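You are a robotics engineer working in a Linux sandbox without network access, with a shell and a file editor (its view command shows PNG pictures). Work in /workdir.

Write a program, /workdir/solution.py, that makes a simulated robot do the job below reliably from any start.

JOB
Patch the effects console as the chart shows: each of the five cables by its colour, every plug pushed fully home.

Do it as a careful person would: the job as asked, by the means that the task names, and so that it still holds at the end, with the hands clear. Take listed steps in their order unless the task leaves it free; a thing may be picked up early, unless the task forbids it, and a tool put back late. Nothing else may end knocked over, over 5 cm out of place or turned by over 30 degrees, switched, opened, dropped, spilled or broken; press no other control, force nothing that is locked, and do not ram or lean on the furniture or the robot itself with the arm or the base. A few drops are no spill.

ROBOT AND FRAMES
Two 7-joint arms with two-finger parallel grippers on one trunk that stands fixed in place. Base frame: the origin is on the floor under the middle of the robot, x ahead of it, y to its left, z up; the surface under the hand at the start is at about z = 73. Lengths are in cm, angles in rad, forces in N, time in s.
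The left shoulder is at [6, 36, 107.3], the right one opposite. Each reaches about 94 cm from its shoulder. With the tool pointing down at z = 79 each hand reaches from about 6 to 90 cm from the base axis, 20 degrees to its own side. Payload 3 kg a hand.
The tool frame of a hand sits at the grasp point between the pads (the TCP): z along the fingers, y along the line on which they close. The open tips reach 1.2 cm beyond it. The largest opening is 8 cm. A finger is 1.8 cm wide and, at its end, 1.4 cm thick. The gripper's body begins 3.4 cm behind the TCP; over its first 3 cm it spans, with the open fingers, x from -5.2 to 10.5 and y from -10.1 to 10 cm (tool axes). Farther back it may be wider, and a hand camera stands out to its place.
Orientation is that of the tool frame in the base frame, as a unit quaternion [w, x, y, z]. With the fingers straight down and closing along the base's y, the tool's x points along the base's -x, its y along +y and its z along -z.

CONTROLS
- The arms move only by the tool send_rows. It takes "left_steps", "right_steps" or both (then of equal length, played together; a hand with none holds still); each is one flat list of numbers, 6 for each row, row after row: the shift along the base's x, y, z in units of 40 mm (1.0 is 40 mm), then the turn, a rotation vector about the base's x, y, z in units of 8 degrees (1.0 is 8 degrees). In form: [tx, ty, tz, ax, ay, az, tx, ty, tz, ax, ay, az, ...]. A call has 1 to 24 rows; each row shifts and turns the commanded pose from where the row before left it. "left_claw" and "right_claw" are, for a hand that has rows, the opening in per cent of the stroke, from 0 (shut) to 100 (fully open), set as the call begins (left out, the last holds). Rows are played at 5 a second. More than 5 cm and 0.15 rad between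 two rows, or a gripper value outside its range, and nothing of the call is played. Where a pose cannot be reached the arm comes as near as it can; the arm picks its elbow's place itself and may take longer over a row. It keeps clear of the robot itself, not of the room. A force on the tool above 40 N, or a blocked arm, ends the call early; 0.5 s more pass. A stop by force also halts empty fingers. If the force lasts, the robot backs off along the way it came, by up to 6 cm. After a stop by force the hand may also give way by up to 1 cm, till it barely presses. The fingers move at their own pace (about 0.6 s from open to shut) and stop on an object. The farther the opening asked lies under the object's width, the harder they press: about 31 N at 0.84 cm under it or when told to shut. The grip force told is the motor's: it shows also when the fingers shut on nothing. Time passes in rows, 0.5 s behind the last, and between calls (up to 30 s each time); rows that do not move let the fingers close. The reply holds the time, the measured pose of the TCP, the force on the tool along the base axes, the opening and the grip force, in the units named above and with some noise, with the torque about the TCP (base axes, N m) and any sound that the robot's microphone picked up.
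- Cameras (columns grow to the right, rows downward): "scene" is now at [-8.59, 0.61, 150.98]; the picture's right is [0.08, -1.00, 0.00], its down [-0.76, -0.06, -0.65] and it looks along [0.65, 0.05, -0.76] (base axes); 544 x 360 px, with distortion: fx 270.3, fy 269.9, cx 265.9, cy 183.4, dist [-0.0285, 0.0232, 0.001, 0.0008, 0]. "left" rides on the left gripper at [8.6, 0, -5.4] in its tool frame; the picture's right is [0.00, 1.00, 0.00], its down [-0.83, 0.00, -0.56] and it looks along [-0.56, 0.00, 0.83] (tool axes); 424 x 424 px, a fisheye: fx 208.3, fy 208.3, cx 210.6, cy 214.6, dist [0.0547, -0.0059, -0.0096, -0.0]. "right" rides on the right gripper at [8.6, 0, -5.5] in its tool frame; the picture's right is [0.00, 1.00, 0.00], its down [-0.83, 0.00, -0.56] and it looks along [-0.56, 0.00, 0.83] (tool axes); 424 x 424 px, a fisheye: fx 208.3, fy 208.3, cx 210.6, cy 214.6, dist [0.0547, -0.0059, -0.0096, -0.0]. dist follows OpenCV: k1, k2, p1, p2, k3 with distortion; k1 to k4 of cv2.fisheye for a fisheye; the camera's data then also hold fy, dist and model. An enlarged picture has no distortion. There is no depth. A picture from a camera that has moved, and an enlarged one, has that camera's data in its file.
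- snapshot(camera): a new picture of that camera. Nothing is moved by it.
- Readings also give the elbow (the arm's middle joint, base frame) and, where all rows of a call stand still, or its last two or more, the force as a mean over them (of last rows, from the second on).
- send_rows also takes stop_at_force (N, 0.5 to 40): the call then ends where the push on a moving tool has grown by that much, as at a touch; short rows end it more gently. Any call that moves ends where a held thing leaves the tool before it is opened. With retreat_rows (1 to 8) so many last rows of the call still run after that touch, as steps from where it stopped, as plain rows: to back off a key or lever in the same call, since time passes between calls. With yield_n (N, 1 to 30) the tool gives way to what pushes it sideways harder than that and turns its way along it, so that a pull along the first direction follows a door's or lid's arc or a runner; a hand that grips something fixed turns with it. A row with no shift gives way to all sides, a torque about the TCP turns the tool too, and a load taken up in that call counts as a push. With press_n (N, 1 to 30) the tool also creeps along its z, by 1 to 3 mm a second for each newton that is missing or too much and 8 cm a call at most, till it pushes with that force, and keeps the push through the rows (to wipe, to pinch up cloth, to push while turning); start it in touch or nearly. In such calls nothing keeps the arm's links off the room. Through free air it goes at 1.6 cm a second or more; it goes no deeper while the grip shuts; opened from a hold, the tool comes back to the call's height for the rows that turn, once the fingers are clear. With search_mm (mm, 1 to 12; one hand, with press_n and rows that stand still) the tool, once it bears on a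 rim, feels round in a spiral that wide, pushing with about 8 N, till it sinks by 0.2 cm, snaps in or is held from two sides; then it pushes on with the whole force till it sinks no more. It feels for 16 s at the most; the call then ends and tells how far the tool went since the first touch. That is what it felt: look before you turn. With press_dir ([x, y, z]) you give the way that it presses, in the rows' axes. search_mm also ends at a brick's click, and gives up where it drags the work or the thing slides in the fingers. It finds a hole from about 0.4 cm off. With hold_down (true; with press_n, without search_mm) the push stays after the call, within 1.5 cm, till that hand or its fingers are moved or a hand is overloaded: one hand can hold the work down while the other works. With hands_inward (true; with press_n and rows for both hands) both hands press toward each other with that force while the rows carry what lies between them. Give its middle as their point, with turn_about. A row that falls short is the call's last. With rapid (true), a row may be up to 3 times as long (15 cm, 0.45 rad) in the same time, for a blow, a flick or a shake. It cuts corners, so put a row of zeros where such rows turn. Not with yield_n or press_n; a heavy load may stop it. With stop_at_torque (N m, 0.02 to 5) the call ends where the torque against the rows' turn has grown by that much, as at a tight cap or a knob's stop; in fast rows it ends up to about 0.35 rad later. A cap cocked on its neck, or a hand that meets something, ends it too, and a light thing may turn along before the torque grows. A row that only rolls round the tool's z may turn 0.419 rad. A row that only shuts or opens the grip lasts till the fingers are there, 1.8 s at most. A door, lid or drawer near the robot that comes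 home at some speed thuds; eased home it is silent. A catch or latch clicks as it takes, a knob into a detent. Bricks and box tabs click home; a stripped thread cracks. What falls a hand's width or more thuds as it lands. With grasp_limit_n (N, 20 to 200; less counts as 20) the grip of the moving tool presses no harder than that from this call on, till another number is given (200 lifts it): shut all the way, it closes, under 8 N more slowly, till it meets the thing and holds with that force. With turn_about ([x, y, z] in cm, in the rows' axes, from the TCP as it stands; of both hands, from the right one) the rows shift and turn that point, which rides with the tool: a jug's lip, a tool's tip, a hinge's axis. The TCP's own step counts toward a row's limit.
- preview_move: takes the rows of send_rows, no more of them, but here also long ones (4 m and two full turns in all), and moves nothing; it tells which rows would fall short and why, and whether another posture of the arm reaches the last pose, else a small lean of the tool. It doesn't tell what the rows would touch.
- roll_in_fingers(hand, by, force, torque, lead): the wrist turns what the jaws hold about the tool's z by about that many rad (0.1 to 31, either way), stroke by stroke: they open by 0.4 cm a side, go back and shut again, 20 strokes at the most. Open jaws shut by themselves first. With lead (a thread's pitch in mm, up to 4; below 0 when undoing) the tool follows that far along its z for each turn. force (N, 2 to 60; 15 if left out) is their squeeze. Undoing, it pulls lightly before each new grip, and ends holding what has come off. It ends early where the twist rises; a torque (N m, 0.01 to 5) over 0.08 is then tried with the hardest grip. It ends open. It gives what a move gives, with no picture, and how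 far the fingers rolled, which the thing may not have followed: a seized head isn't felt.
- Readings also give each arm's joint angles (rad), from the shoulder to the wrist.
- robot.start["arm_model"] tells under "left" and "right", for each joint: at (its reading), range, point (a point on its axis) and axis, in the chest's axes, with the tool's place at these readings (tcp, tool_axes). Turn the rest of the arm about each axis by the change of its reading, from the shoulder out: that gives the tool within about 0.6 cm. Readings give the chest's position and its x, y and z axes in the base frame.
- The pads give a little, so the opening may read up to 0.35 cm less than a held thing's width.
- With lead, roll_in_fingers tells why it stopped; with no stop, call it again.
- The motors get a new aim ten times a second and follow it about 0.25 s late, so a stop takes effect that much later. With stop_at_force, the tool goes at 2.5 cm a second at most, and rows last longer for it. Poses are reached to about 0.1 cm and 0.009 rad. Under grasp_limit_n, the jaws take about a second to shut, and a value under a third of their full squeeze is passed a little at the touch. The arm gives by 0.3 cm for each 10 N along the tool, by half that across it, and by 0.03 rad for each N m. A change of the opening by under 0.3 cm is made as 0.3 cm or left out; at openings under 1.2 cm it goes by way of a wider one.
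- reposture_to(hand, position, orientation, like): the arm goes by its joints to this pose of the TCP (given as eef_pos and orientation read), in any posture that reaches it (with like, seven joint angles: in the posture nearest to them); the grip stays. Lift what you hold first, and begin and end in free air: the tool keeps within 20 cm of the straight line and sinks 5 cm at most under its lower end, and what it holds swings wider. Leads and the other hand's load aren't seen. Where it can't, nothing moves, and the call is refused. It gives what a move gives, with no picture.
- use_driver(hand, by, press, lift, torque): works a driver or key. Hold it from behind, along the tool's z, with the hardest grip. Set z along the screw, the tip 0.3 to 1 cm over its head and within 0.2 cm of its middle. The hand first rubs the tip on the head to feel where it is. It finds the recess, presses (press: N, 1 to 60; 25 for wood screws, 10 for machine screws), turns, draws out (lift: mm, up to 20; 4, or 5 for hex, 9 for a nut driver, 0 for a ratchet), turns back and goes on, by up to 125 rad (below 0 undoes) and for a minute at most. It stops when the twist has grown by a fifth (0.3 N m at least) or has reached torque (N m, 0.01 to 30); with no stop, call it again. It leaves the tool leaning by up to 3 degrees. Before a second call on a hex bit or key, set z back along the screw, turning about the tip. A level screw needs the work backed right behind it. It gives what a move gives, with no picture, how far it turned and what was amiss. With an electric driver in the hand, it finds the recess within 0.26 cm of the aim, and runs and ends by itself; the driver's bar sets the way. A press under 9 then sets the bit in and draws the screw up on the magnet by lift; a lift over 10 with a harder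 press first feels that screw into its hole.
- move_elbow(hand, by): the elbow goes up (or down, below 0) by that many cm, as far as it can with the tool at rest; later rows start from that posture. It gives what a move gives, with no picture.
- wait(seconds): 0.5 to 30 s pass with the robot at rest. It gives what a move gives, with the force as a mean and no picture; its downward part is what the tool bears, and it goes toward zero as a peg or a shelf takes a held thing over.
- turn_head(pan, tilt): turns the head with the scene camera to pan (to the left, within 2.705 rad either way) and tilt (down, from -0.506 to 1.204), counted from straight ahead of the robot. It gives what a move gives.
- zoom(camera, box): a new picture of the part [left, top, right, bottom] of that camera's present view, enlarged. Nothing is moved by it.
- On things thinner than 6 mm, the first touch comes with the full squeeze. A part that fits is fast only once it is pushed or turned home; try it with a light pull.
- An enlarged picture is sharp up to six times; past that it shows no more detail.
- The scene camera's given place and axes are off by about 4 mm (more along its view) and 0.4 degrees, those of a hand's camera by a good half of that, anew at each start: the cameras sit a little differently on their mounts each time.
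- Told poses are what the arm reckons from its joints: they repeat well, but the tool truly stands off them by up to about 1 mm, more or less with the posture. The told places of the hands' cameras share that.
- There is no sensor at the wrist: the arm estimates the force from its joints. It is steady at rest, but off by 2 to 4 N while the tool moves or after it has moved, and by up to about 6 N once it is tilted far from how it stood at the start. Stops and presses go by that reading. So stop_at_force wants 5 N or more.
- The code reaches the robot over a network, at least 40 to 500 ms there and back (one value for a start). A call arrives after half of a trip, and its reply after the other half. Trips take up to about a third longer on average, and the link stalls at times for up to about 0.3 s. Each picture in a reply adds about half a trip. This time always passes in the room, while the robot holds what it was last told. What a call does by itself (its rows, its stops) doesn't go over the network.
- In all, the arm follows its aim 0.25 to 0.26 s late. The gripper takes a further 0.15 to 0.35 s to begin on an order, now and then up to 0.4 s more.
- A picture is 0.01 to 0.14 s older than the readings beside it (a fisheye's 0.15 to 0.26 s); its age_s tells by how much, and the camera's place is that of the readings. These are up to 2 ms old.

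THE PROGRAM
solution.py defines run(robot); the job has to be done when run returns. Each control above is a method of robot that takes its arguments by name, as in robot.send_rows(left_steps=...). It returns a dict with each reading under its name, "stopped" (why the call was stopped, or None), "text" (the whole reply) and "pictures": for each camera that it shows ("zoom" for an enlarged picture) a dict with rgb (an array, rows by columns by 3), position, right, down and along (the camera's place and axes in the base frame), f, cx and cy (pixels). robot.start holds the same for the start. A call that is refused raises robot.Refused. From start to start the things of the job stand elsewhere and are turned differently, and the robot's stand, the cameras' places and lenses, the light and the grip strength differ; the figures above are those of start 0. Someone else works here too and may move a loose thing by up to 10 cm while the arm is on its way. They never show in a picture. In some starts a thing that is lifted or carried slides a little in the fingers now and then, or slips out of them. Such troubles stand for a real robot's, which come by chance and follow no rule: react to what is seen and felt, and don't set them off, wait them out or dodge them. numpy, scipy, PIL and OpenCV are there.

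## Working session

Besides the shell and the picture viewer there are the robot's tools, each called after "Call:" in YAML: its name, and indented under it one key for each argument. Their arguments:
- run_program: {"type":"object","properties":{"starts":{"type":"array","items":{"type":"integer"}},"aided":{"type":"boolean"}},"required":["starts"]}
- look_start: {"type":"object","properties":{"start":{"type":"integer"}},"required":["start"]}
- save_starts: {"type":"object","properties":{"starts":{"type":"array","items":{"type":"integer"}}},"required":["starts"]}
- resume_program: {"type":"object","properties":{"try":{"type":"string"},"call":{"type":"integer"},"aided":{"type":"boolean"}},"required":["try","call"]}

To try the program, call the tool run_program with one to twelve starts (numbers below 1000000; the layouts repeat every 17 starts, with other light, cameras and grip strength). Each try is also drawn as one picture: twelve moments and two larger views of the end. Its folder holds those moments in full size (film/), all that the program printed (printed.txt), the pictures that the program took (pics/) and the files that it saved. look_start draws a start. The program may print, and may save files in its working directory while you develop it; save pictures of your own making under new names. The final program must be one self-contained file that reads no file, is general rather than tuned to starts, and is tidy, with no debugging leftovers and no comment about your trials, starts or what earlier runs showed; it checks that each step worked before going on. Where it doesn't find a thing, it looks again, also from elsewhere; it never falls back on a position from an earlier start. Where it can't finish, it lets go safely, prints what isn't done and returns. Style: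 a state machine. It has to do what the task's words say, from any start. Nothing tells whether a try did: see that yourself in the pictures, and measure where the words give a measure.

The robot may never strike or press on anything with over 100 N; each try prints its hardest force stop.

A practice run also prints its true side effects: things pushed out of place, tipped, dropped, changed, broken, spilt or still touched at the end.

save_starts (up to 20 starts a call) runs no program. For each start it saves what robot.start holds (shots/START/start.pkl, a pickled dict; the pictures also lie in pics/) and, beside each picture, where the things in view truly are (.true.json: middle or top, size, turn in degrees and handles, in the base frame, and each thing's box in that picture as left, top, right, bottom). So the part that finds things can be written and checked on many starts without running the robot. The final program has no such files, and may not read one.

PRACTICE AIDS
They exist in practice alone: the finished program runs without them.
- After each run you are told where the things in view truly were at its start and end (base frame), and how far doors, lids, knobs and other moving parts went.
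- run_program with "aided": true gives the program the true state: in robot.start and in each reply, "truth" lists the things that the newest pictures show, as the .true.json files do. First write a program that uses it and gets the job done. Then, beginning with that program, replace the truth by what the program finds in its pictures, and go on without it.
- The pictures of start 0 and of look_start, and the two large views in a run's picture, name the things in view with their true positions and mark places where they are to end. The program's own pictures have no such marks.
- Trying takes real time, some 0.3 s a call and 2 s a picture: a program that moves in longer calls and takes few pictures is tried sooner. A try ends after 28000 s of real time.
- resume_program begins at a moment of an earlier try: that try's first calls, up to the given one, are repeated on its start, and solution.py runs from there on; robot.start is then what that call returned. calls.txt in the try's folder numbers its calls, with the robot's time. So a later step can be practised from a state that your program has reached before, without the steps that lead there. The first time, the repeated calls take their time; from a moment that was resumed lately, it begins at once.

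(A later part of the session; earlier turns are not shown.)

```bash
cd /workdir; wc -l src/*; cat src/a_base.py src/b_console.py
```

```text
  213 src/a_base.py
  210 src/b_console.py
  179 src/c_table.py
   97 src/d_held.py
  327 src/e_arm.py
  254 src/f_plan.py
  525 src/g_job.py
 1805 total
"""Patch the effects console as its chart shows.

The head camera finds the console, reads the chart and surveys the cables. Cables that lie
where the next one is to hang are moved aside, so that none ends up under another. A plug is
then taken from the table, aimed at its socket with the hand camera and pushed home while the
other hand holds the console down. The table is surveyed anew after every move.

Lengths are in cm, angles in rad, forces in N. Places near the console are given as
(u, d): u along its face to the robot's right, d in front of its face.
"""
import contextlib
import itertools
from collections import Counter
from dataclasses import dataclass, replace
from enum import Enum, auto

import cv2
import numpy as np
from scipy import ndimage, optimize
from scipy.spatial.transform import Rotation

UP = np.array([0.0, 0.0, 1.0])
DEGREE = np.pi / 180
TABLE = 73.0

# The console: six modules side by side with two sockets each.
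MODULE_RGB = np.array([(72, 78, 92), (175, 45, 42), (185, 185, 180),
                       (40, 115, 135), (42, 42, 48), (215, 185, 85)], np.float32)
SOCKET_U = np.arange(12) * 4.0 - 22.0
SOCKET_Z = TABLE + 4.0
CONSOLE_HALF_WIDTH = 25.6
CONSOLE_DEPTH = 10.4
CONSOLE_TOP = TABLE + 7.4
WALL_D = -13.5
CHART_D = -6.0          # the chart leans on the wall and its foot overhangs the console

# A plug, measured along its axis from its middle.
PLUG_RADIUS = 0.68
PLUG_REAR = -4.2
PLUG_BAND = (-2.215, -1.185)
PLUG_COLLAR = 1.24
PLUG_RINGS = (2.77, 3.28)
PLUG_TIP = 4.05
PIN_LENGTH = 2.5
BAND_MIDDLE = sum(PLUG_BAND) / 2
CABLE_LENGTH = 37

# How each colour differs from the table's wood, as logarithms: red over green, blue over
# green, brightness. Such ratios do not depend on the light or on a camera's colour cast.
TINTS = {"red": (0.9, 0.2, -0.4), "white": (-0.2, 0.27, 0.55), "green": (-1.0, -0.21, -0.34),
         "purple": (0.28, 1.02, -0.16), "orange": (0.37, -0.74, -0.15)}
CHART_HUES = {"red": 0, "orange": 30, "green": 132, "purple": 272}


# ---------------------------------------------------------------------------------- geometry

def unit(heading):
    """The level direction(s) with the given heading(s)."""
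    heading = np.asarray(heading, float)
    return np.stack([np.cos(heading), np.sin(heading), np.zeros_like(heading)], -1)


def wrap(angle):
    return (angle + np.pi) % (2 * np.pi) - np.pi


def at_height(point, z):
    return np.array([point[0], point[1], z])


def apart(a, b):
    """Distance seen from above."""
    return np.linalg.norm(np.asarray(a)[..., :2] - np.asarray(b)[..., :2], axis=-1)


def span(low, high, step):
    return np.arange(low, high + step / 2, step)


def combinations(*axes):
    """All combinations of the given values, one flat array for each axis."""
    return [a.ravel() for a in np.meshgrid(*axes, indexing="ij")]


def lay_out(origins, headings, pattern):
    """The pattern's (ahead, left) points as they lie around each origin and heading."""
    pattern = np.asarray(pattern, float)
    ahead, left = unit(headings)[..., None, :], unit(np.add(headings, np.pi / 2))[..., None, :]
    return np.asarray(origins)[..., None, :] + pattern[:, :1] * ahead + pattern[:, 1:] * left


def patch(ahead, left):
    return list(itertools.product(ahead, left))


def box_distance(x, y, x_range, y_range):
    """Distance from a rectangle, negative inside."""
    dx = np.maximum(x_range[0] - x, x - x_range[1])
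    dy = np.maximum(y_range[0] - y, y - y_range[1])
    return np.hypot(np.maximum(dx, 0), np.maximum(dy, 0)) + np.minimum(np.maximum(dx, dy), 0)


def ramp(value, zero, one):
    return np.clip((value - zero) / (one - zero), 0, 1)


def look_up(image, columns, rows, border=cv2.BORDER_REPLICATE):
    """The image's values between its pixels."""
    shape = np.shape(columns)
    width = shape[-1] if len(shape) > 1 else 1
    maps = [np.asarray(a, np.float32).reshape(-1, width) for a in (columns, rows)]
    parts = [cv2.remap(image, maps[0][k:k + 30000], maps[1][k:k + 30000], cv2.INTER_LINEAR,
                       borderMode=border) for k in range(0, len(maps[0]), 30000)]
    return np.concatenate(parts).reshape(shape + image.shape[2:])


def blur(image, sigma):
    return cv2.GaussianBlur(np.asarray(image, np.float32), (0, 0), sigma)


class Camera:
    """One picture together with the place and lens that it was taken with."""

    def __init__(self, picture, shift=0.0):
        self.data = picture
        self.rgb = np.asarray(picture["rgb"], np.float32)
        self.position = np.asarray(picture["position"], float) + shift
        self.axes = np.array([picture["right"], picture["down"], picture["along"]], float)
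        self.fisheye = picture.get("model") == "fisheye"

    def project(self, points):
        x, y, z = np.moveaxis((np.asarray(points) - self.position) @ self.axes.T, -1, 0)
        k = self.data.get("dist")
        if self.fisheye:
            radius = np.hypot(x, y) + 1e-9
            angle = np.arctan2(radius, z)
            scale = angle * np.polyval([*k[::-1], 1], angle ** 2) / radius
            a, b = x * scale, y * scale
        else:
            a, b = x / np.maximum(z, 1e-3), y / np.maximum(z, 1e-3)
            if k is not None:
                r2 = a * a + b * b
                scale = np.polyval([k[4], k[1], k[0], 1], r2)
                a, b = (a * scale + 2 * k[2] * a * b + k[3] * (r2 + 2 * a * a),
                        b * scale + 2 * k[3] * a * b + k[2] * (r2 + 2 * b * b))
        f = self.data["f"]
        return self.data["cx"] + f * a, self.data["cy"] + self.data.get("fy", f) * b

    def sample(self, points, image=None):
        return look_up(self.rgb if image is None else image, *self.project(points))

    def margin(self, points):
        """How many pixels inside the picture the points lie."""
        columns, rows = self.project(points)
        height, width = self.rgb.shape[:2]
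        if self.fisheye:
            return 0.5 * width - 3 - np.hypot(columns - width / 2, rows - height / 2)
        return -box_distance(columns, rows, (1, width - 2), (1, height - 2))

    def behind_fingers(self, points):
        """Which points a hand's camera may have its own gripper in front of."""
        x, y, z = np.moveaxis((np.asarray(points) - self.position) @ self.axes.T, -1, 0)
        return self.fisheye & ((y > 0.65 * z) | ((y > 0.19 * z) & (np.abs(x) < 0.6 * z)))

    def cast(self, points, origin, normal):
        """Where the lines of sight through the points meet a plane."""
        rays = np.asarray(points) - self.position
        reach = np.sum((origin - self.position) * normal, -1) / np.sum(rays * normal, -1)
        return self.position + rays * reach[..., None]

    def box_around(self, points):
        columns, rows = self.project(points)
        height, width = self.rgb.shape[:2]
        left, top = np.clip(columns.min(), 0, width - 40), np.clip(rows.min(), 0, height - 40)
        right = np.clip(columns.max(), left + 30, width - 1)
        bottom = np.clip(rows.max(), top + 30, height - 1)
        return [int(left), int(top), int(right) + 1, int(bottom) + 1]


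@dataclass(frozen=True, eq=False)
class Console:
    """The console's pose: the middle of its row of sockets and the way that plugs go in."""
    origin: np.ndarray
    heading: float

    @property
    def inward(self):
        return unit(self.heading)

    @property
    def right(self):
        return unit(self.heading - np.pi / 2)

    def point(self, u, d, z=None):
        u, d = np.asarray(u, float)[..., None], np.asarray(d, float)[..., None]
        rise = 0.0 if z is None else np.asarray(z, float)[..., None] - self.origin[2]
        return self.origin + u * self.right - d * self.inward + rise * UP

    def socket(self, index, d=0.0):
        return self.point(SOCKET_U[index], d)

    def local(self, points):
        offset = np.asarray(points) - self.origin
        return offset @ self.right, -(offset @ self.inward)

    def distance(self, points):
        return box_distance(*self.local(points), (-CONSOLE_HALF_WIDTH, CONSOLE_HALF_WIDTH),
                            (-CONSOLE_DEPTH, 0))

    def moved(self, u, d, turn, rise=0.0):
        return Console(self.point(u, d) + rise * UP, self.heading + turn)


# ------------------------------------------------------------------ seeing console and chart

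FACE_STEP = 0.07
HEXAGON_HALF = 17
LOOK_HALF = (30, 41)


def opponent_colours(rgb):
    red, green, blue = np.moveaxis(rgb, -1, 0)
    return np.stack([(red + green + blue) / 6, red - green, (red + green) / 2 - blue],
                    -1).astype(np.float32)


def best_match(rgb, template):
    scores = cv2.matchTemplate(opponent_colours(rgb), opponent_colours(template),
                               cv2.TM_CCOEFF_NORMED)
    row, column = np.unravel_index(scores.argmax(), scores.shape)
    return scores[row, column], row, column


def find_console(camera):
    """The console's rough pose, from the row of module colours on its face and top."""
    step = 0.5
    ahead, right = np.meshgrid(span(45, 105, step), span(-70, 70, step), indexing="ij")
    template = np.tile(np.repeat(MODULE_RGB, 16, 0), (32, 1, 1))
    template[:12] *= 0.7
    best_score, best = 0.6, None
    for heading in span(-40, 40, 2) * DEGREE:
        frame = Console(SOCKET_Z * UP, heading)
        points = frame.point(right, -ahead, CONSOLE_TOP - 0.4)
        score, row, column = best_match(camera.sample(points), template)
        if score > best_score:
            best_score = score
            best = frame.moved(right[row, column] + 23.75, -ahead[row, column] - 5.75, 0)
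    return best


def face_patch(camera, console, centre, half_width, half_height):
    """The console's face around a point, redrawn as seen from straight ahead."""
    u, z = np.meshgrid(*[np.arange(-half, half + 1) * FACE_STEP
                         for half in (half_width, half_height)])
    return camera.sample(centre + u[..., None] * console.right + z[..., None] * UP)


def print_detail(rgb):
    """Lettering and edges, whatever the light."""
    level = np.log(rgb.mean(-1) + 8)
    return np.tanh((blur(level, 1.0) - blur(level, 5.0)) / 0.12)


def hexagon_scores(rgb):
    """How much each place looks like a hexagon ring round a dark hole."""
    face = np.sqrt(rgb)
    x, y = np.meshgrid(*[np.arange(-HEXAGON_HALF, HEXAGON_HALF + 1) * FACE_STEP] * 2)
    hexagon = np.maximum(np.abs(x), np.abs(x) / 2 + np.abs(y) * np.sqrt(0.75))
    inside = np.hypot(x, y) < 1.2
    parts = [inside, blur((hexagon > 0.62) & (hexagon < 0.83), 0.9) * inside,
             blur(np.hypot(x, y) < 0.35, 0.9)]
    basis = np.linalg.qr(np.stack([p.ravel() for p in parts], 1).astype(float))[0]
    mean, ring, hole = [cv2.filter2D(face, -1, b.reshape(x.shape).astype(np.float32))
                        for b in basis.T]
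    spread = cv2.filter2D(face ** 2, -1, inside.astype(np.float32)) - mean ** 2
    scores = (ring ** 2 + hole ** 2).sum(-1) / (spread.sum(-1) + 0.05 * inside.sum())
    return scores[HEXAGON_HALF:-HEXAGON_HALF, HEXAGON_HALF:-HEXAGON_HALF]


def find_socket(camera, console, index, leeway, looks=None):
    """A socket's place in the plane of the face, and how sure that is.

    It is found by its hexagon or, with `looks`, by how its surroundings looked before, which
    also works once it holds a plug.
    """
    expected = console.socket(index)
    wide, high = (int(min(leeway, limit) / FACE_STEP) for limit in (1.9, 3.0))
    if camera.margin(expected) < 3:
        return expected, 0.0
    if looks is None:
        scores = hexagon_scores(face_patch(camera, console, expected,
                                           wide + HEXAGON_HALF, high + HEXAGON_HALF))
    else:
        around = face_patch(camera, console, expected, wide + LOOK_HALF[0], high + LOOK_HALF[1])
        scores = cv2.matchTemplate(print_detail(around), looks[index], cv2.TM_CCOEFF_NORMED)
    rows, columns = np.indices(scores.shape)
    row, column = np.unravel_index(scores.argmax(), scores.shape)
    weight = np.maximum(scores - 0.8 * scores.max(), 0) + 1e-9
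    weight *= np.hypot(rows - row, columns - column) < 3.5
    u, z = np.average(columns, weights=weight) - wide, np.average(rows, weights=weight) - high
    return expected + (u * console.right + z * UP) * FACE_STEP, float(scores.max())


def remember_looks(camera, console):
    """How the face looks around each socket."""
    looks = []
    for index in range(len(SOCKET_U)):
        place, score = find_socket(camera, console, index, 0.3)
        centre = place if score > 0.3 else console.socket(index)
        looks.append(print_detail(face_patch(camera, console, centre, *LOOK_HALF)))
    return looks


def modules_agree(camera, console):
    """Whether the colours along the face match the modules best without a shift by sockets."""
    u, z = np.meshgrid(span(-23, 23, 2), span(-2.5, 1.5, 0.5))
    points = console.point(u, 0, console.origin[2] + z)
    seen = np.flatnonzero((camera.margin(points) > 0).all(0))
    colours = opponent_colours(np.median(camera.sample(points), 0))[seen]
    model = opponent_colours(np.repeat(MODULE_RGB, 4, 0))
    matches = []
    for shift in (0, -2, 2, -4, 4):
        shifted = model[np.clip(seen + shift, 0, len(model) - 1)]
        matches.append(np.sum((colours - colours.mean(0)) * shifted)
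                       / (np.linalg.norm(shifted - shifted.mean(0)) + 1e-6))
    return len(seen) >= 6 and np.argmax(matches) == 0


def fit_console(camera, guess, looks=None):
    """The console's exact pose, from its sockets and a guess, or None.

    A hand's camera may see few sockets, so the guess then counts for more.
    """
    doubts = np.array([0.25, 0.5 * DEGREE, 0.25] if camera.fisheye else [10, 3 * DEGREE, 0.01])
    console = guess
    for leeway, spread in ((3.0, 0.15), (1.0, 0.08), (0.4, 0.06)):
        found = [find_socket(camera, console, index, leeway, looks)
                 for index in range(len(SOCKET_U))]
        clear = [index for index, (_, score) in enumerate(found) if score > 0.3]
        if len(clear) < 3:
            return None
        sights, trust = (np.array([found[index][k] for index in clear]) for k in (0, 1))

        def misses(change):
            moved = console.moved(*change)
            return camera.cast(sights, moved.origin, moved.inward) - moved.socket(clear)

        def residuals(change):
            moved = console.moved(*change)
            strays = [guess.local(moved.point(np.mean(SOCKET_U[clear]), 0))[1],
                      moved.heading - guess.heading, moved.origin[2] - SOCKET_Z]
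            return np.r_[(misses(change) * trust[:, None] / spread).ravel(), strays / doubts]

        change = optimize.least_squares(residuals, np.zeros(4), loss="cauchy",
                                        x_scale=[1, 1, 0.05, 1]).x
        agreeing = np.linalg.norm(misses(change), axis=1) < 0.2
        console = console.moved(*change)
    fit_console.last = (agreeing.sum(), len(clear), np.round(trust, 2))
    return console if agreeing.sum() >= 3 and modules_agree(camera, console) else None


def measure_seat(camera, console, index):
    """How far short of home the plug in a socket is, by its black band, or None."""
    step = 0.03
    ds = span(0.5, 7.5, step)
    facing = camera.position - console.socket(index)
    angles = np.arctan2(facing @ console.right, facing[2]) + span(-36, 36, 9) * DEGREE
    surface = PLUG_RADIUS * (np.cos(angles)[:, None] * UP + np.sin(angles)[:, None] * console.right)
    profile = np.log(camera.sample(console.socket(index, ds)[:, None] + surface).max(-1) + 8)
    slope = ndimage.gaussian_filter1d(np.median(profile, 1), 0.1 / step, order=1) / step
    half = round((PLUG_BAND[1] - BAND_MIDDLE) / step)
    falls, rises = -slope[:-2 * half], slope[2 * half:]
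    gaps = ds[half:-half] - (PLUG_TIP - PIN_LENGTH - BAND_MIDDLE)
    best = np.argmax((falls + rises + np.minimum(falls, rises)) * (gaps > -0.5))
    measure_seat.last = (falls[best], rises[best])
    return float(gaps[best]) if min(falls[best], rises[best]) > 1.2 else None


def read_chart(camera, console):
    """For each colour the two sockets that its arc joins in the chart's drawing, or None."""
    step = 0.1
    u, z = np.meshgrid(span(-42, 42, step), span(CONSOLE_TOP + 8, CONSOLE_TOP + 50, step)[::-1])
    wall = camera.sample(console.point(u, WALL_D, z))
    small = cv2.resize(wall, None, fx=0.25, fy=0.25, interpolation=cv2.INTER_AREA)
    matches = []
    for module in range(12, 24):
        strip = np.tile(np.repeat(MODULE_RGB, module, 0), (module, 1, 1))
        framed = np.pad(strip, ((0, 4), (2, 2), (0, 0)), constant_values=215)
        matches.append((*best_match(small, framed), module))
    score, row, column, module = max(matches)
    if score < 0.6:
        return None
    size = 4 * module
    centres = np.stack([4 * (column + 2) + (np.arange(12) + 0.5) * size / 2,
                        np.full(12, 4 * row + 0.78 * size)], 1)

    value = wall.max(-1)
    dot = 0.075 * size
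    dots = blur(value, 1.6 * dot) - blur(value, 0.6 * dot)
    dots = dots / (blur(value, 1.6 * dot) + 20) * ramp(blur(value, 0.5 * dot), 130, 70)
    shifts = np.stack(combinations(span(-0.2, 0.2, 0.02), span(-0.25, 0.25, 0.02),
                                   span(-0.3, 0.3, 0.03), span(-0.3, 0.3, 0.03)), 1) * size
    rows = centres + shifts[:, None, :2] + shifts[:, None, 2:] * np.linspace(-1, 1, 12)[:, None]
    centres = rows[look_up(dots, rows[..., 0], rows[..., 1]).sum(1).argmax()]

    x, y = np.meshgrid(span(-0.2, 0.2, 0.01) * size, span(0.29, 0.37, 0.02) * size)
    below = look_up(wall, centres[:, :1] + x.ravel(), centres[:, 1:] + y.ravel())
    below = np.clip(below / np.median(below.reshape(-1, 3), 0), 0, 1.5).astype(np.float32)
    hue, saturation, brightness = np.moveaxis(cv2.cvtColor(below, cv2.COLOR_RGB2HSV), -1, 0)
    shares = {colour: np.mean((np.abs(wrap((hue - own) * DEGREE)) < 15 * DEGREE
                               + 15 * DEGREE * (own > 60)) & (saturation > 0.45), 1)
              for colour, own in CHART_HUES.items()}
    coloured = np.max(list(shares.values()), 0) > 0.06
    shares["white"] = np.mean(brightness < 0.85, 1) * ~coloured
    chart = {}
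    for colour, share in shares.items():
        order = np.argsort(-share)
        if share[order[1]] < 0.05 or share[order[2]] > 0.5 * share[order[1]]:
            return None
        chart[colour] = tuple(sorted(int(index) for index in order[:2]))
    return chart if len(set(sum(chart.values(), ()))) == 2 * len(chart) else None
```

```bash
cd /workdir; cat src/c_table.py src/d_held.py
```

```text
# ------------------------------------------------------------------- seeing plugs and cables

@dataclass(frozen=True, eq=False)
class Plug:
    colour: str
    centre: np.ndarray
    heading: float
    score: float

    def point(self, along):
        return self.centre + np.asarray(along, float)[..., None] * unit(self.heading)


def tint(rgb):
    red, green, blue = np.moveaxis(np.log(rgb + 8), -1, 0)
    return np.stack([red - green, blue - green, np.log(rgb.mean(-1) + 8)], -1)


def expected_tint(colour, wood):
    """A colour's tint against the given wood, in a picture that may be overexposed."""
    red, blue, brightness = np.moveaxis(np.exp(wood + np.float32(TINTS[colour])), -1, 0)
    rgb = np.stack([red, np.ones_like(red), blue], -1)
    return tint(np.minimum(rgb * (brightness / rgb.mean(-1))[..., None] - 8, 255)) - wood


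def likeness(tints, colour, wood):
    """From 0 to 1: how much tints, taken against the wood's, look like a cable's."""
    weights = np.array([1, 1, 1 if colour == "white" else 0.25], np.float32)
    own, tints = expected_tint(colour, wood) * weights, tints * weights
    strength = np.maximum(np.linalg.norm(own, axis=-1), 0.15)
    share = np.sum(tints * own, -1) / strength ** 2
    stray = np.linalg.norm(tints - share[..., None] * own, axis=-1) / strength
    return ramp(share, 0.3, 0.65) * ramp(stray / np.maximum(share, 0.3), 0.7, 0.4)


def console_hides(camera, console, points):
    """Which points have the console between them and the camera."""
    def in_frame(places):
        return np.stack([*console.local(places), places[..., 2]], -1)

    eye = in_frame(camera.position)
    rays = in_frame(points) - eye + 1e-9
    low = (np.array([-CONSOLE_HALF_WIDTH - 0.4, -CONSOLE_DEPTH - 0.4, TABLE]) - eye) / rays
    high = (np.array([CONSOLE_HALF_WIDTH + 0.4, 0.3, CONSOLE_TOP + 0.2]) - eye) / rays
    return np.minimum(low, high).max(-1) < np.minimum(np.maximum(low, high).min(-1), 1)


class TopView:
    """Pictures of the table redrawn as seen from above, with maps of what lies where."""
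    STEP = 0.125

    def __init__(self, cameras, console, u_range, d_range):
        self.console, self.cameras = console, cameras
        self.us, self.ds = span(*u_range, self.STEP), span(*d_range, self.STEP)
        u, d = np.meshgrid(self.us, self.ds)
        self.points = console.point(u, d, TABLE + PLUG_RADIUS)
        tints, wood = np.zeros((2, *self.points.shape), np.float32)
        best, self.wood = np.zeros(u.shape), np.zeros(3)
        for camera in cameras:
            hidden = console_hides(camera, console, self.points) | (d < WALL_D + 1)
            margin = camera.margin(self.points) * ~(hidden | camera.behind_fingers(self.points))
            if (margin > 0).any():
                own = tint(camera.sample(self.points))
                self.wood = np.median(own[margin > 0], 0)
                tints[margin > best] = own[margin > best] - self.wood
                wood[margin > best] = self.wood
                best = np.maximum(best, margin)
        self.seen = best > 0

        # Tints are taken against the wood nearby, which evens out shadows and glare.
        small = np.clip(tints[::4, ::4] * 90 + 140.5, 0, 255).astype(np.uint8)
        nearby = (cv2.medianBlur(small, 17).astype(np.float32) - 140) / 90
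        nearby = cv2.resize(nearby, u.shape[::-1]) * self.seen[..., None]
        self.tints = tints - nearby
        self.colours = {colour: likeness(self.tints, colour, wood + nearby) for colour in TINTS}
        self.coloured = np.max(list(self.colours.values()), 0)
        self.dark = ramp(self.tints[..., 2], -0.55, -0.95) * (1 - self.coloured)
        self.grey = ramp(self.tints[..., 1] - self.tints[..., 0], 0.15, 0.35) * (1 - self.coloured)
        self.clutter = blur(np.maximum(self.coloured, np.maximum(self.dark, self.grey)), 1.0)

    def at(self, image, points):
        u, d = self.console.local(points)
        return look_up(np.asarray(image, np.float32), (u - self.us[0]) / self.STEP,
                       (d - self.ds[0]) / self.STEP, cv2.BORDER_CONSTANT)

    def other_cables(self, colour):
        others = np.max([image for name, image in self.colours.items() if name != colour], 0)
        return blur(np.maximum(others - self.colours[colour], 0), 1.0)

    def plug_score(self, colour, bands, headings):
        """How much it looks as if plugs lay with their black band there, heading that way."""
        centres = bands - BAND_MIDDLE * unit(headings)

        def mean(image, ahead, left):
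            return self.at(image, lay_out(centres, headings, patch(ahead, left))).mean(-1)

        own = self.colours[colour]
        front = mean(own, span(-1.0, 1.2, 0.44), span(-0.5, 0.5, 0.25))
        rear = mean(own, span(-3.5, -2.45, 0.35), span(-0.45, 0.45, 0.225))
        band = mean(self.dark, span(-2.03, -1.37, 0.22), span(-0.5, 0.5, 0.25))
        pin = mean(self.grey - own, span(1.9, 3.5, 0.32), [-0.15, 0.15])
        tail = mean(own, span(-4.8, -3.8, 0.5), [-0.15, 0.15])
        beside = mean(own, span(-3.0, 1.2, 0.6), [-0.85, 0.85])
        return (0.35 * front + 0.2 * rear + 0.25 * band + 0.12 * pin + 0.08 * tail
                - 0.15 * beside) * ramp(np.minimum(np.minimum(front, rear), band), 0.0, 0.2)

    def find_plugs(self, colour, seated_bands=()):
        """The plugs of one colour that lie on the table, the clearest first."""
        own = self.colours[colour]
        promise = blur(self.dark, 0.35 / self.STEP) * blur(own, 0.9 / self.STEP)
        peaks = (promise == cv2.dilate(promise, np.ones((7, 7)))) & (promise > 0.025)
        spots = self.points[peaks][np.argsort(-promise[peaks])[:12]]
        plugs = []
        for band in spots:
            heading = 0.0
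            for shifts, turns in ((span(-0.3, 0.3, 0.3), span(-180, 170, 10)),
                                  (span(-0.3, 0.3, 0.1), span(-9, 9, 3)),
                                  (span(-0.09, 0.09, 0.03), span(-2, 2, 1))):
                x, y, turn = combinations(shifts, shifts, turns * DEGREE)
                bands = band + np.stack([x, y, 0 * x], 1)
                scores = self.plug_score(colour, bands, heading + turn)
                top = scores > scores.max() - 0.004
                top &= np.abs(turn - turn[scores.argmax()]) < 11 * DEGREE
                band, heading = bands[top].mean(0), wrap(heading + turn[top].mean())
            centre = band - BAND_MIDDLE * unit(heading)
            plugs.append(Plug(colour, centre, heading, float(scores.max())))
        taken = [camera.cast(band, self.points[0, 0], UP)
                 for camera in self.cameras for band in seated_bands]
        kept = []
        for plug in sorted(plugs, key=lambda plug: -plug.score):
            band = plug.point(BAND_MIDDLE)
            if plug.score > 0.45 and all(apart(band, other) > 0.9 for other in taken):
                kept.append(plug)
                taken.append(band)
        return kept

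    def follow_cable(self, plug, length):
        """Places along the plug's cable from its rear on, 1 cm apart, also under other cables."""
        own = blur(np.maximum(self.colours[plug.colour], 0.4 * self.coloured), 1.0)
        places = np.array([[plug.point(PLUG_REAR)]])
        headings, bends, scores = np.array([plug.heading]), np.zeros(1), np.zeros(1)
        for _ in range(length):
            parent, bend = combinations(np.arange(len(scores)), span(-28, 28, 4) * DEGREE)
            heading = headings[parent] + bend
            on_cable = self.at(own, lay_out(places[parent, -1], heading,
                                            patch([-1, -0.67, -0.33], [-0.08, 0.08]))).mean(-1)
            scores = scores[parent] + on_cable - 0.5 * bend ** 2 - 2 * (bend - bends[parent]) ** 2
            place = places[parent, -1] - unit(heading)
            order = np.argsort(-scores)
            cells = np.round(np.c_[place[:, :2] / 0.08, heading / (5 * DEGREE)])[order]
            keep = order[np.sort(np.unique(cells, axis=0, return_index=True)[1])[:120]]
            places = np.hstack([places[parent], place[:, None]])[keep]
            headings, bends, scores = heading[keep], bend[keep], scores[keep]
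        return places[0]

    def whole_cable(self, plugs):
        """Places along a cable from its one plug to the other."""
        there, back = (self.follow_cable(plug, CABLE_LENGTH // 2 + 5) for plug in plugs)
        i, j = combinations(np.arange(len(there)), np.arange(len(back)))
        joint = np.argmin(apart(there[i], back[j]) + 0.3 * np.abs(i + j - CABLE_LENGTH))
        return np.vstack([there[:i[joint]], back[j[joint]::-1]])

    def twist(self, left, right, paths):
        """By how many half turns two cables are wound round each other.

        Their paths go from the left plug to the right one. A positive twist is undone by lifting
        a plug over to the right.
        """
        on_top = blur(self.colours[left] - self.colours[right], 1.0)
        starts, steps = paths[left][:-1, None], np.diff(paths[left], axis=0)[:, None]
        offsets, other_steps = paths[right][:-1] - starts, np.diff(paths[right], axis=0)
        sines = np.cross(steps, other_steps)[..., 2] + 1e-9
        share, other_share = (np.cross(offsets, s)[..., 2] / sines for s in (other_steps, steps))
        crossing = np.maximum(np.abs(share - 0.5), np.abs(other_share - 0.5)) < 0.5
        leads = self.at(on_top, starts + np.clip(share, 0, 1)[..., None] * steps)
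        self.last = list((starts + share[..., None] * steps)[crossing])
        return int(np.sign(leads * sines)[crossing].sum())


def plug_edges(reach):
    """Pairs of points on either side of a plug's edges, as (along, left, up) from its band."""
    def ring(along, radius, angles):
        along, radius, angles = np.broadcast_arrays(along, radius, np.multiply(angles, DEGREE))
        return np.stack([along - BAND_MIDDLE, radius * np.sin(angles),
                         radius * np.cos(angles)], -1)

    def across(along, radius, step):
        arc = span(-50, 50, 12.5)
        return [ring(along - step, radius, arc), ring(along + step, radius, arc)]

    def outline(alongs, radii):
        sides = np.repeat([-84, 84], len(alongs))
        alongs, radii = np.tile(alongs, 2), np.tile(radii, 2)
        return [ring(alongs, radii - 0.6 * reach, sides), ring(alongs, radii + 0.6 * reach, sides)]

    return {"band": np.hstack([across(PLUG_BAND[0], 0.69, reach),
                               across(PLUG_BAND[1], 0.69, -reach)]),
            "rings": np.hstack([[across(along, 0.31, side * 0.2)[0], across(along, 0.31, 0)[0]]
                                for along in PLUG_RINGS for side in (-1, 1)]),
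            "collar": np.array(across(PLUG_COLLAR, 0.67, 1.5 * reach)),
            "rear": np.array(outline([-4.0, -3.75, -3.5, -3.15, -2.95, -2.75],
                                     [0.485, 0.545, 0.61, 0.67, 0.67, 0.67])),
            "front": np.array(outline([0.7, 0.9, 1.1, 2.7, 3.0, 3.3], [0.67] * 3 + [0.31] * 3))}


@dataclass(frozen=True, eq=False)
class HeldPlug:
    """A plug as seen between the fingers."""
    colour: str
    centre: np.ndarray
    heading: float
    pitch: float

    def point(self, along):
        return self.centre + along * (np.cos(self.pitch) * unit(self.heading)
                                      + np.sin(self.pitch) * UP)


def fit_held_plug(camera, centre, heading, wood):
    """The plug between the fingers, looked for around its expected pose, or None."""
    smooth = blur(camera.rgb, 0.8)
    colours = np.log(np.maximum(smooth - 0.6 * np.percentile(smooth.max(-1), 0.5), 0) + 8)
    value = colours.max(-1)
    expected = centre + BAND_MIDDLE * unit(heading)
    sight = (expected - camera.position) / np.linalg.norm(expected - camera.position)
    directions = np.array([unit(heading), unit(heading + np.pi / 2), sight])

    def contrasts(poses, reach):
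        turns = Rotation.from_euler("yz", poses[:, 3:] * [-1, 1] + [0, heading]).as_matrix()
        bands = expected + poses[:, :3] @ directions
        found = {}
        for name, pairs in plug_edges(reach).items():
            points = bands[:, None, None] + np.einsum("nij,pkj->npki", turns, pairs)
            if name in ("band", "rings"):
                step = -np.diff(camera.sample(points, value), axis=1)[:, 0]
            else:
                step = np.diff(camera.sample(points, colours), axis=1)[:, 0]
                step = np.linalg.norm(step, axis=-1)
            found[name] = np.tanh(step / {"rings": 0.4, "band": 1.2}.get(name, 0.6)).mean(-1)
        return found

    def rate(around, reach, *grids):
        steps = np.stack(combinations(*[span(-limit, limit, step) for limit, step in grids]), 1)
        poses = around + steps * [1, 1, 1, DEGREE, DEGREE]
        found = contrasts(poses, reach)
        scores = (2 * found["band"] + found["rear"] + 0.7 * found["collar"] + 0.5 * found["front"]
                  + 0.6 * found["rings"] - 0.1 * poses[:, 2] ** 2 - 0.3 * np.abs(poses[:, 3]))
        return poses, scores, found

    def refine(pose):
        for grids in ((0.09, (0.2, 0.05), (0.05, 0.05), (0.6, 0.15), (30, 1.5), (0, 1)),
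                      (0.05, (0.04, 0.02), (0.04, 0.02), (0.2, 0.1), (2, 1), (2, 1)),
                      (0.04, (0.02, 0.01), (0.01, 0.01), (0.12, 0.04), (1.2, 0.4), (0.5, 0.5))):
            poses, scores, found = rate(pose, *grids)
            best = scores.argmax()
            pose = poses[best]
        return scores[best], pose, {name: values[best] for name, values in found.items()}

    # A pose is (along, left, away from the camera, pitch, yaw); a grid is (limit, step).
    poses, scores, _ = rate(np.zeros(5), 0.14, (1.8, 0.1), (0.56, 0.08), (0.7, 0.7), (0, 1), (0, 1))
    first = poses[scores.argmax()]
    second = poses[np.argmax(scores * (np.abs(poses[:, 0] - first[0]) > 0.35))]
    _, pose, found = max(refine(first), refine(second), key=lambda fit: fit[0])
    fit_held_plug.last = (pose, found)
    if found["band"] < 0.24 or found["rear"] < 0.15:
        return None

    plug = HeldPlug("", expected + pose[:3] @ directions, heading + pose[4], pose[3])
    boot = np.array([plug.point(along) + up * UP + left * directions[1]
                     for along in span(-1.6, -0.8, 0.1)
                     for up, left in ((0.6, 0), (0.45, -0.4), (0.45, 0.4))])
    own = np.median(tint(camera.sample(boot)), 0) - wood
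    colour = min(TINTS, key=lambda name: np.linalg.norm((own - expected_tint(name, wood))[:2]))
    return replace(plug, colour=colour, centre=plug.point(-BAND_MIDDLE))
```

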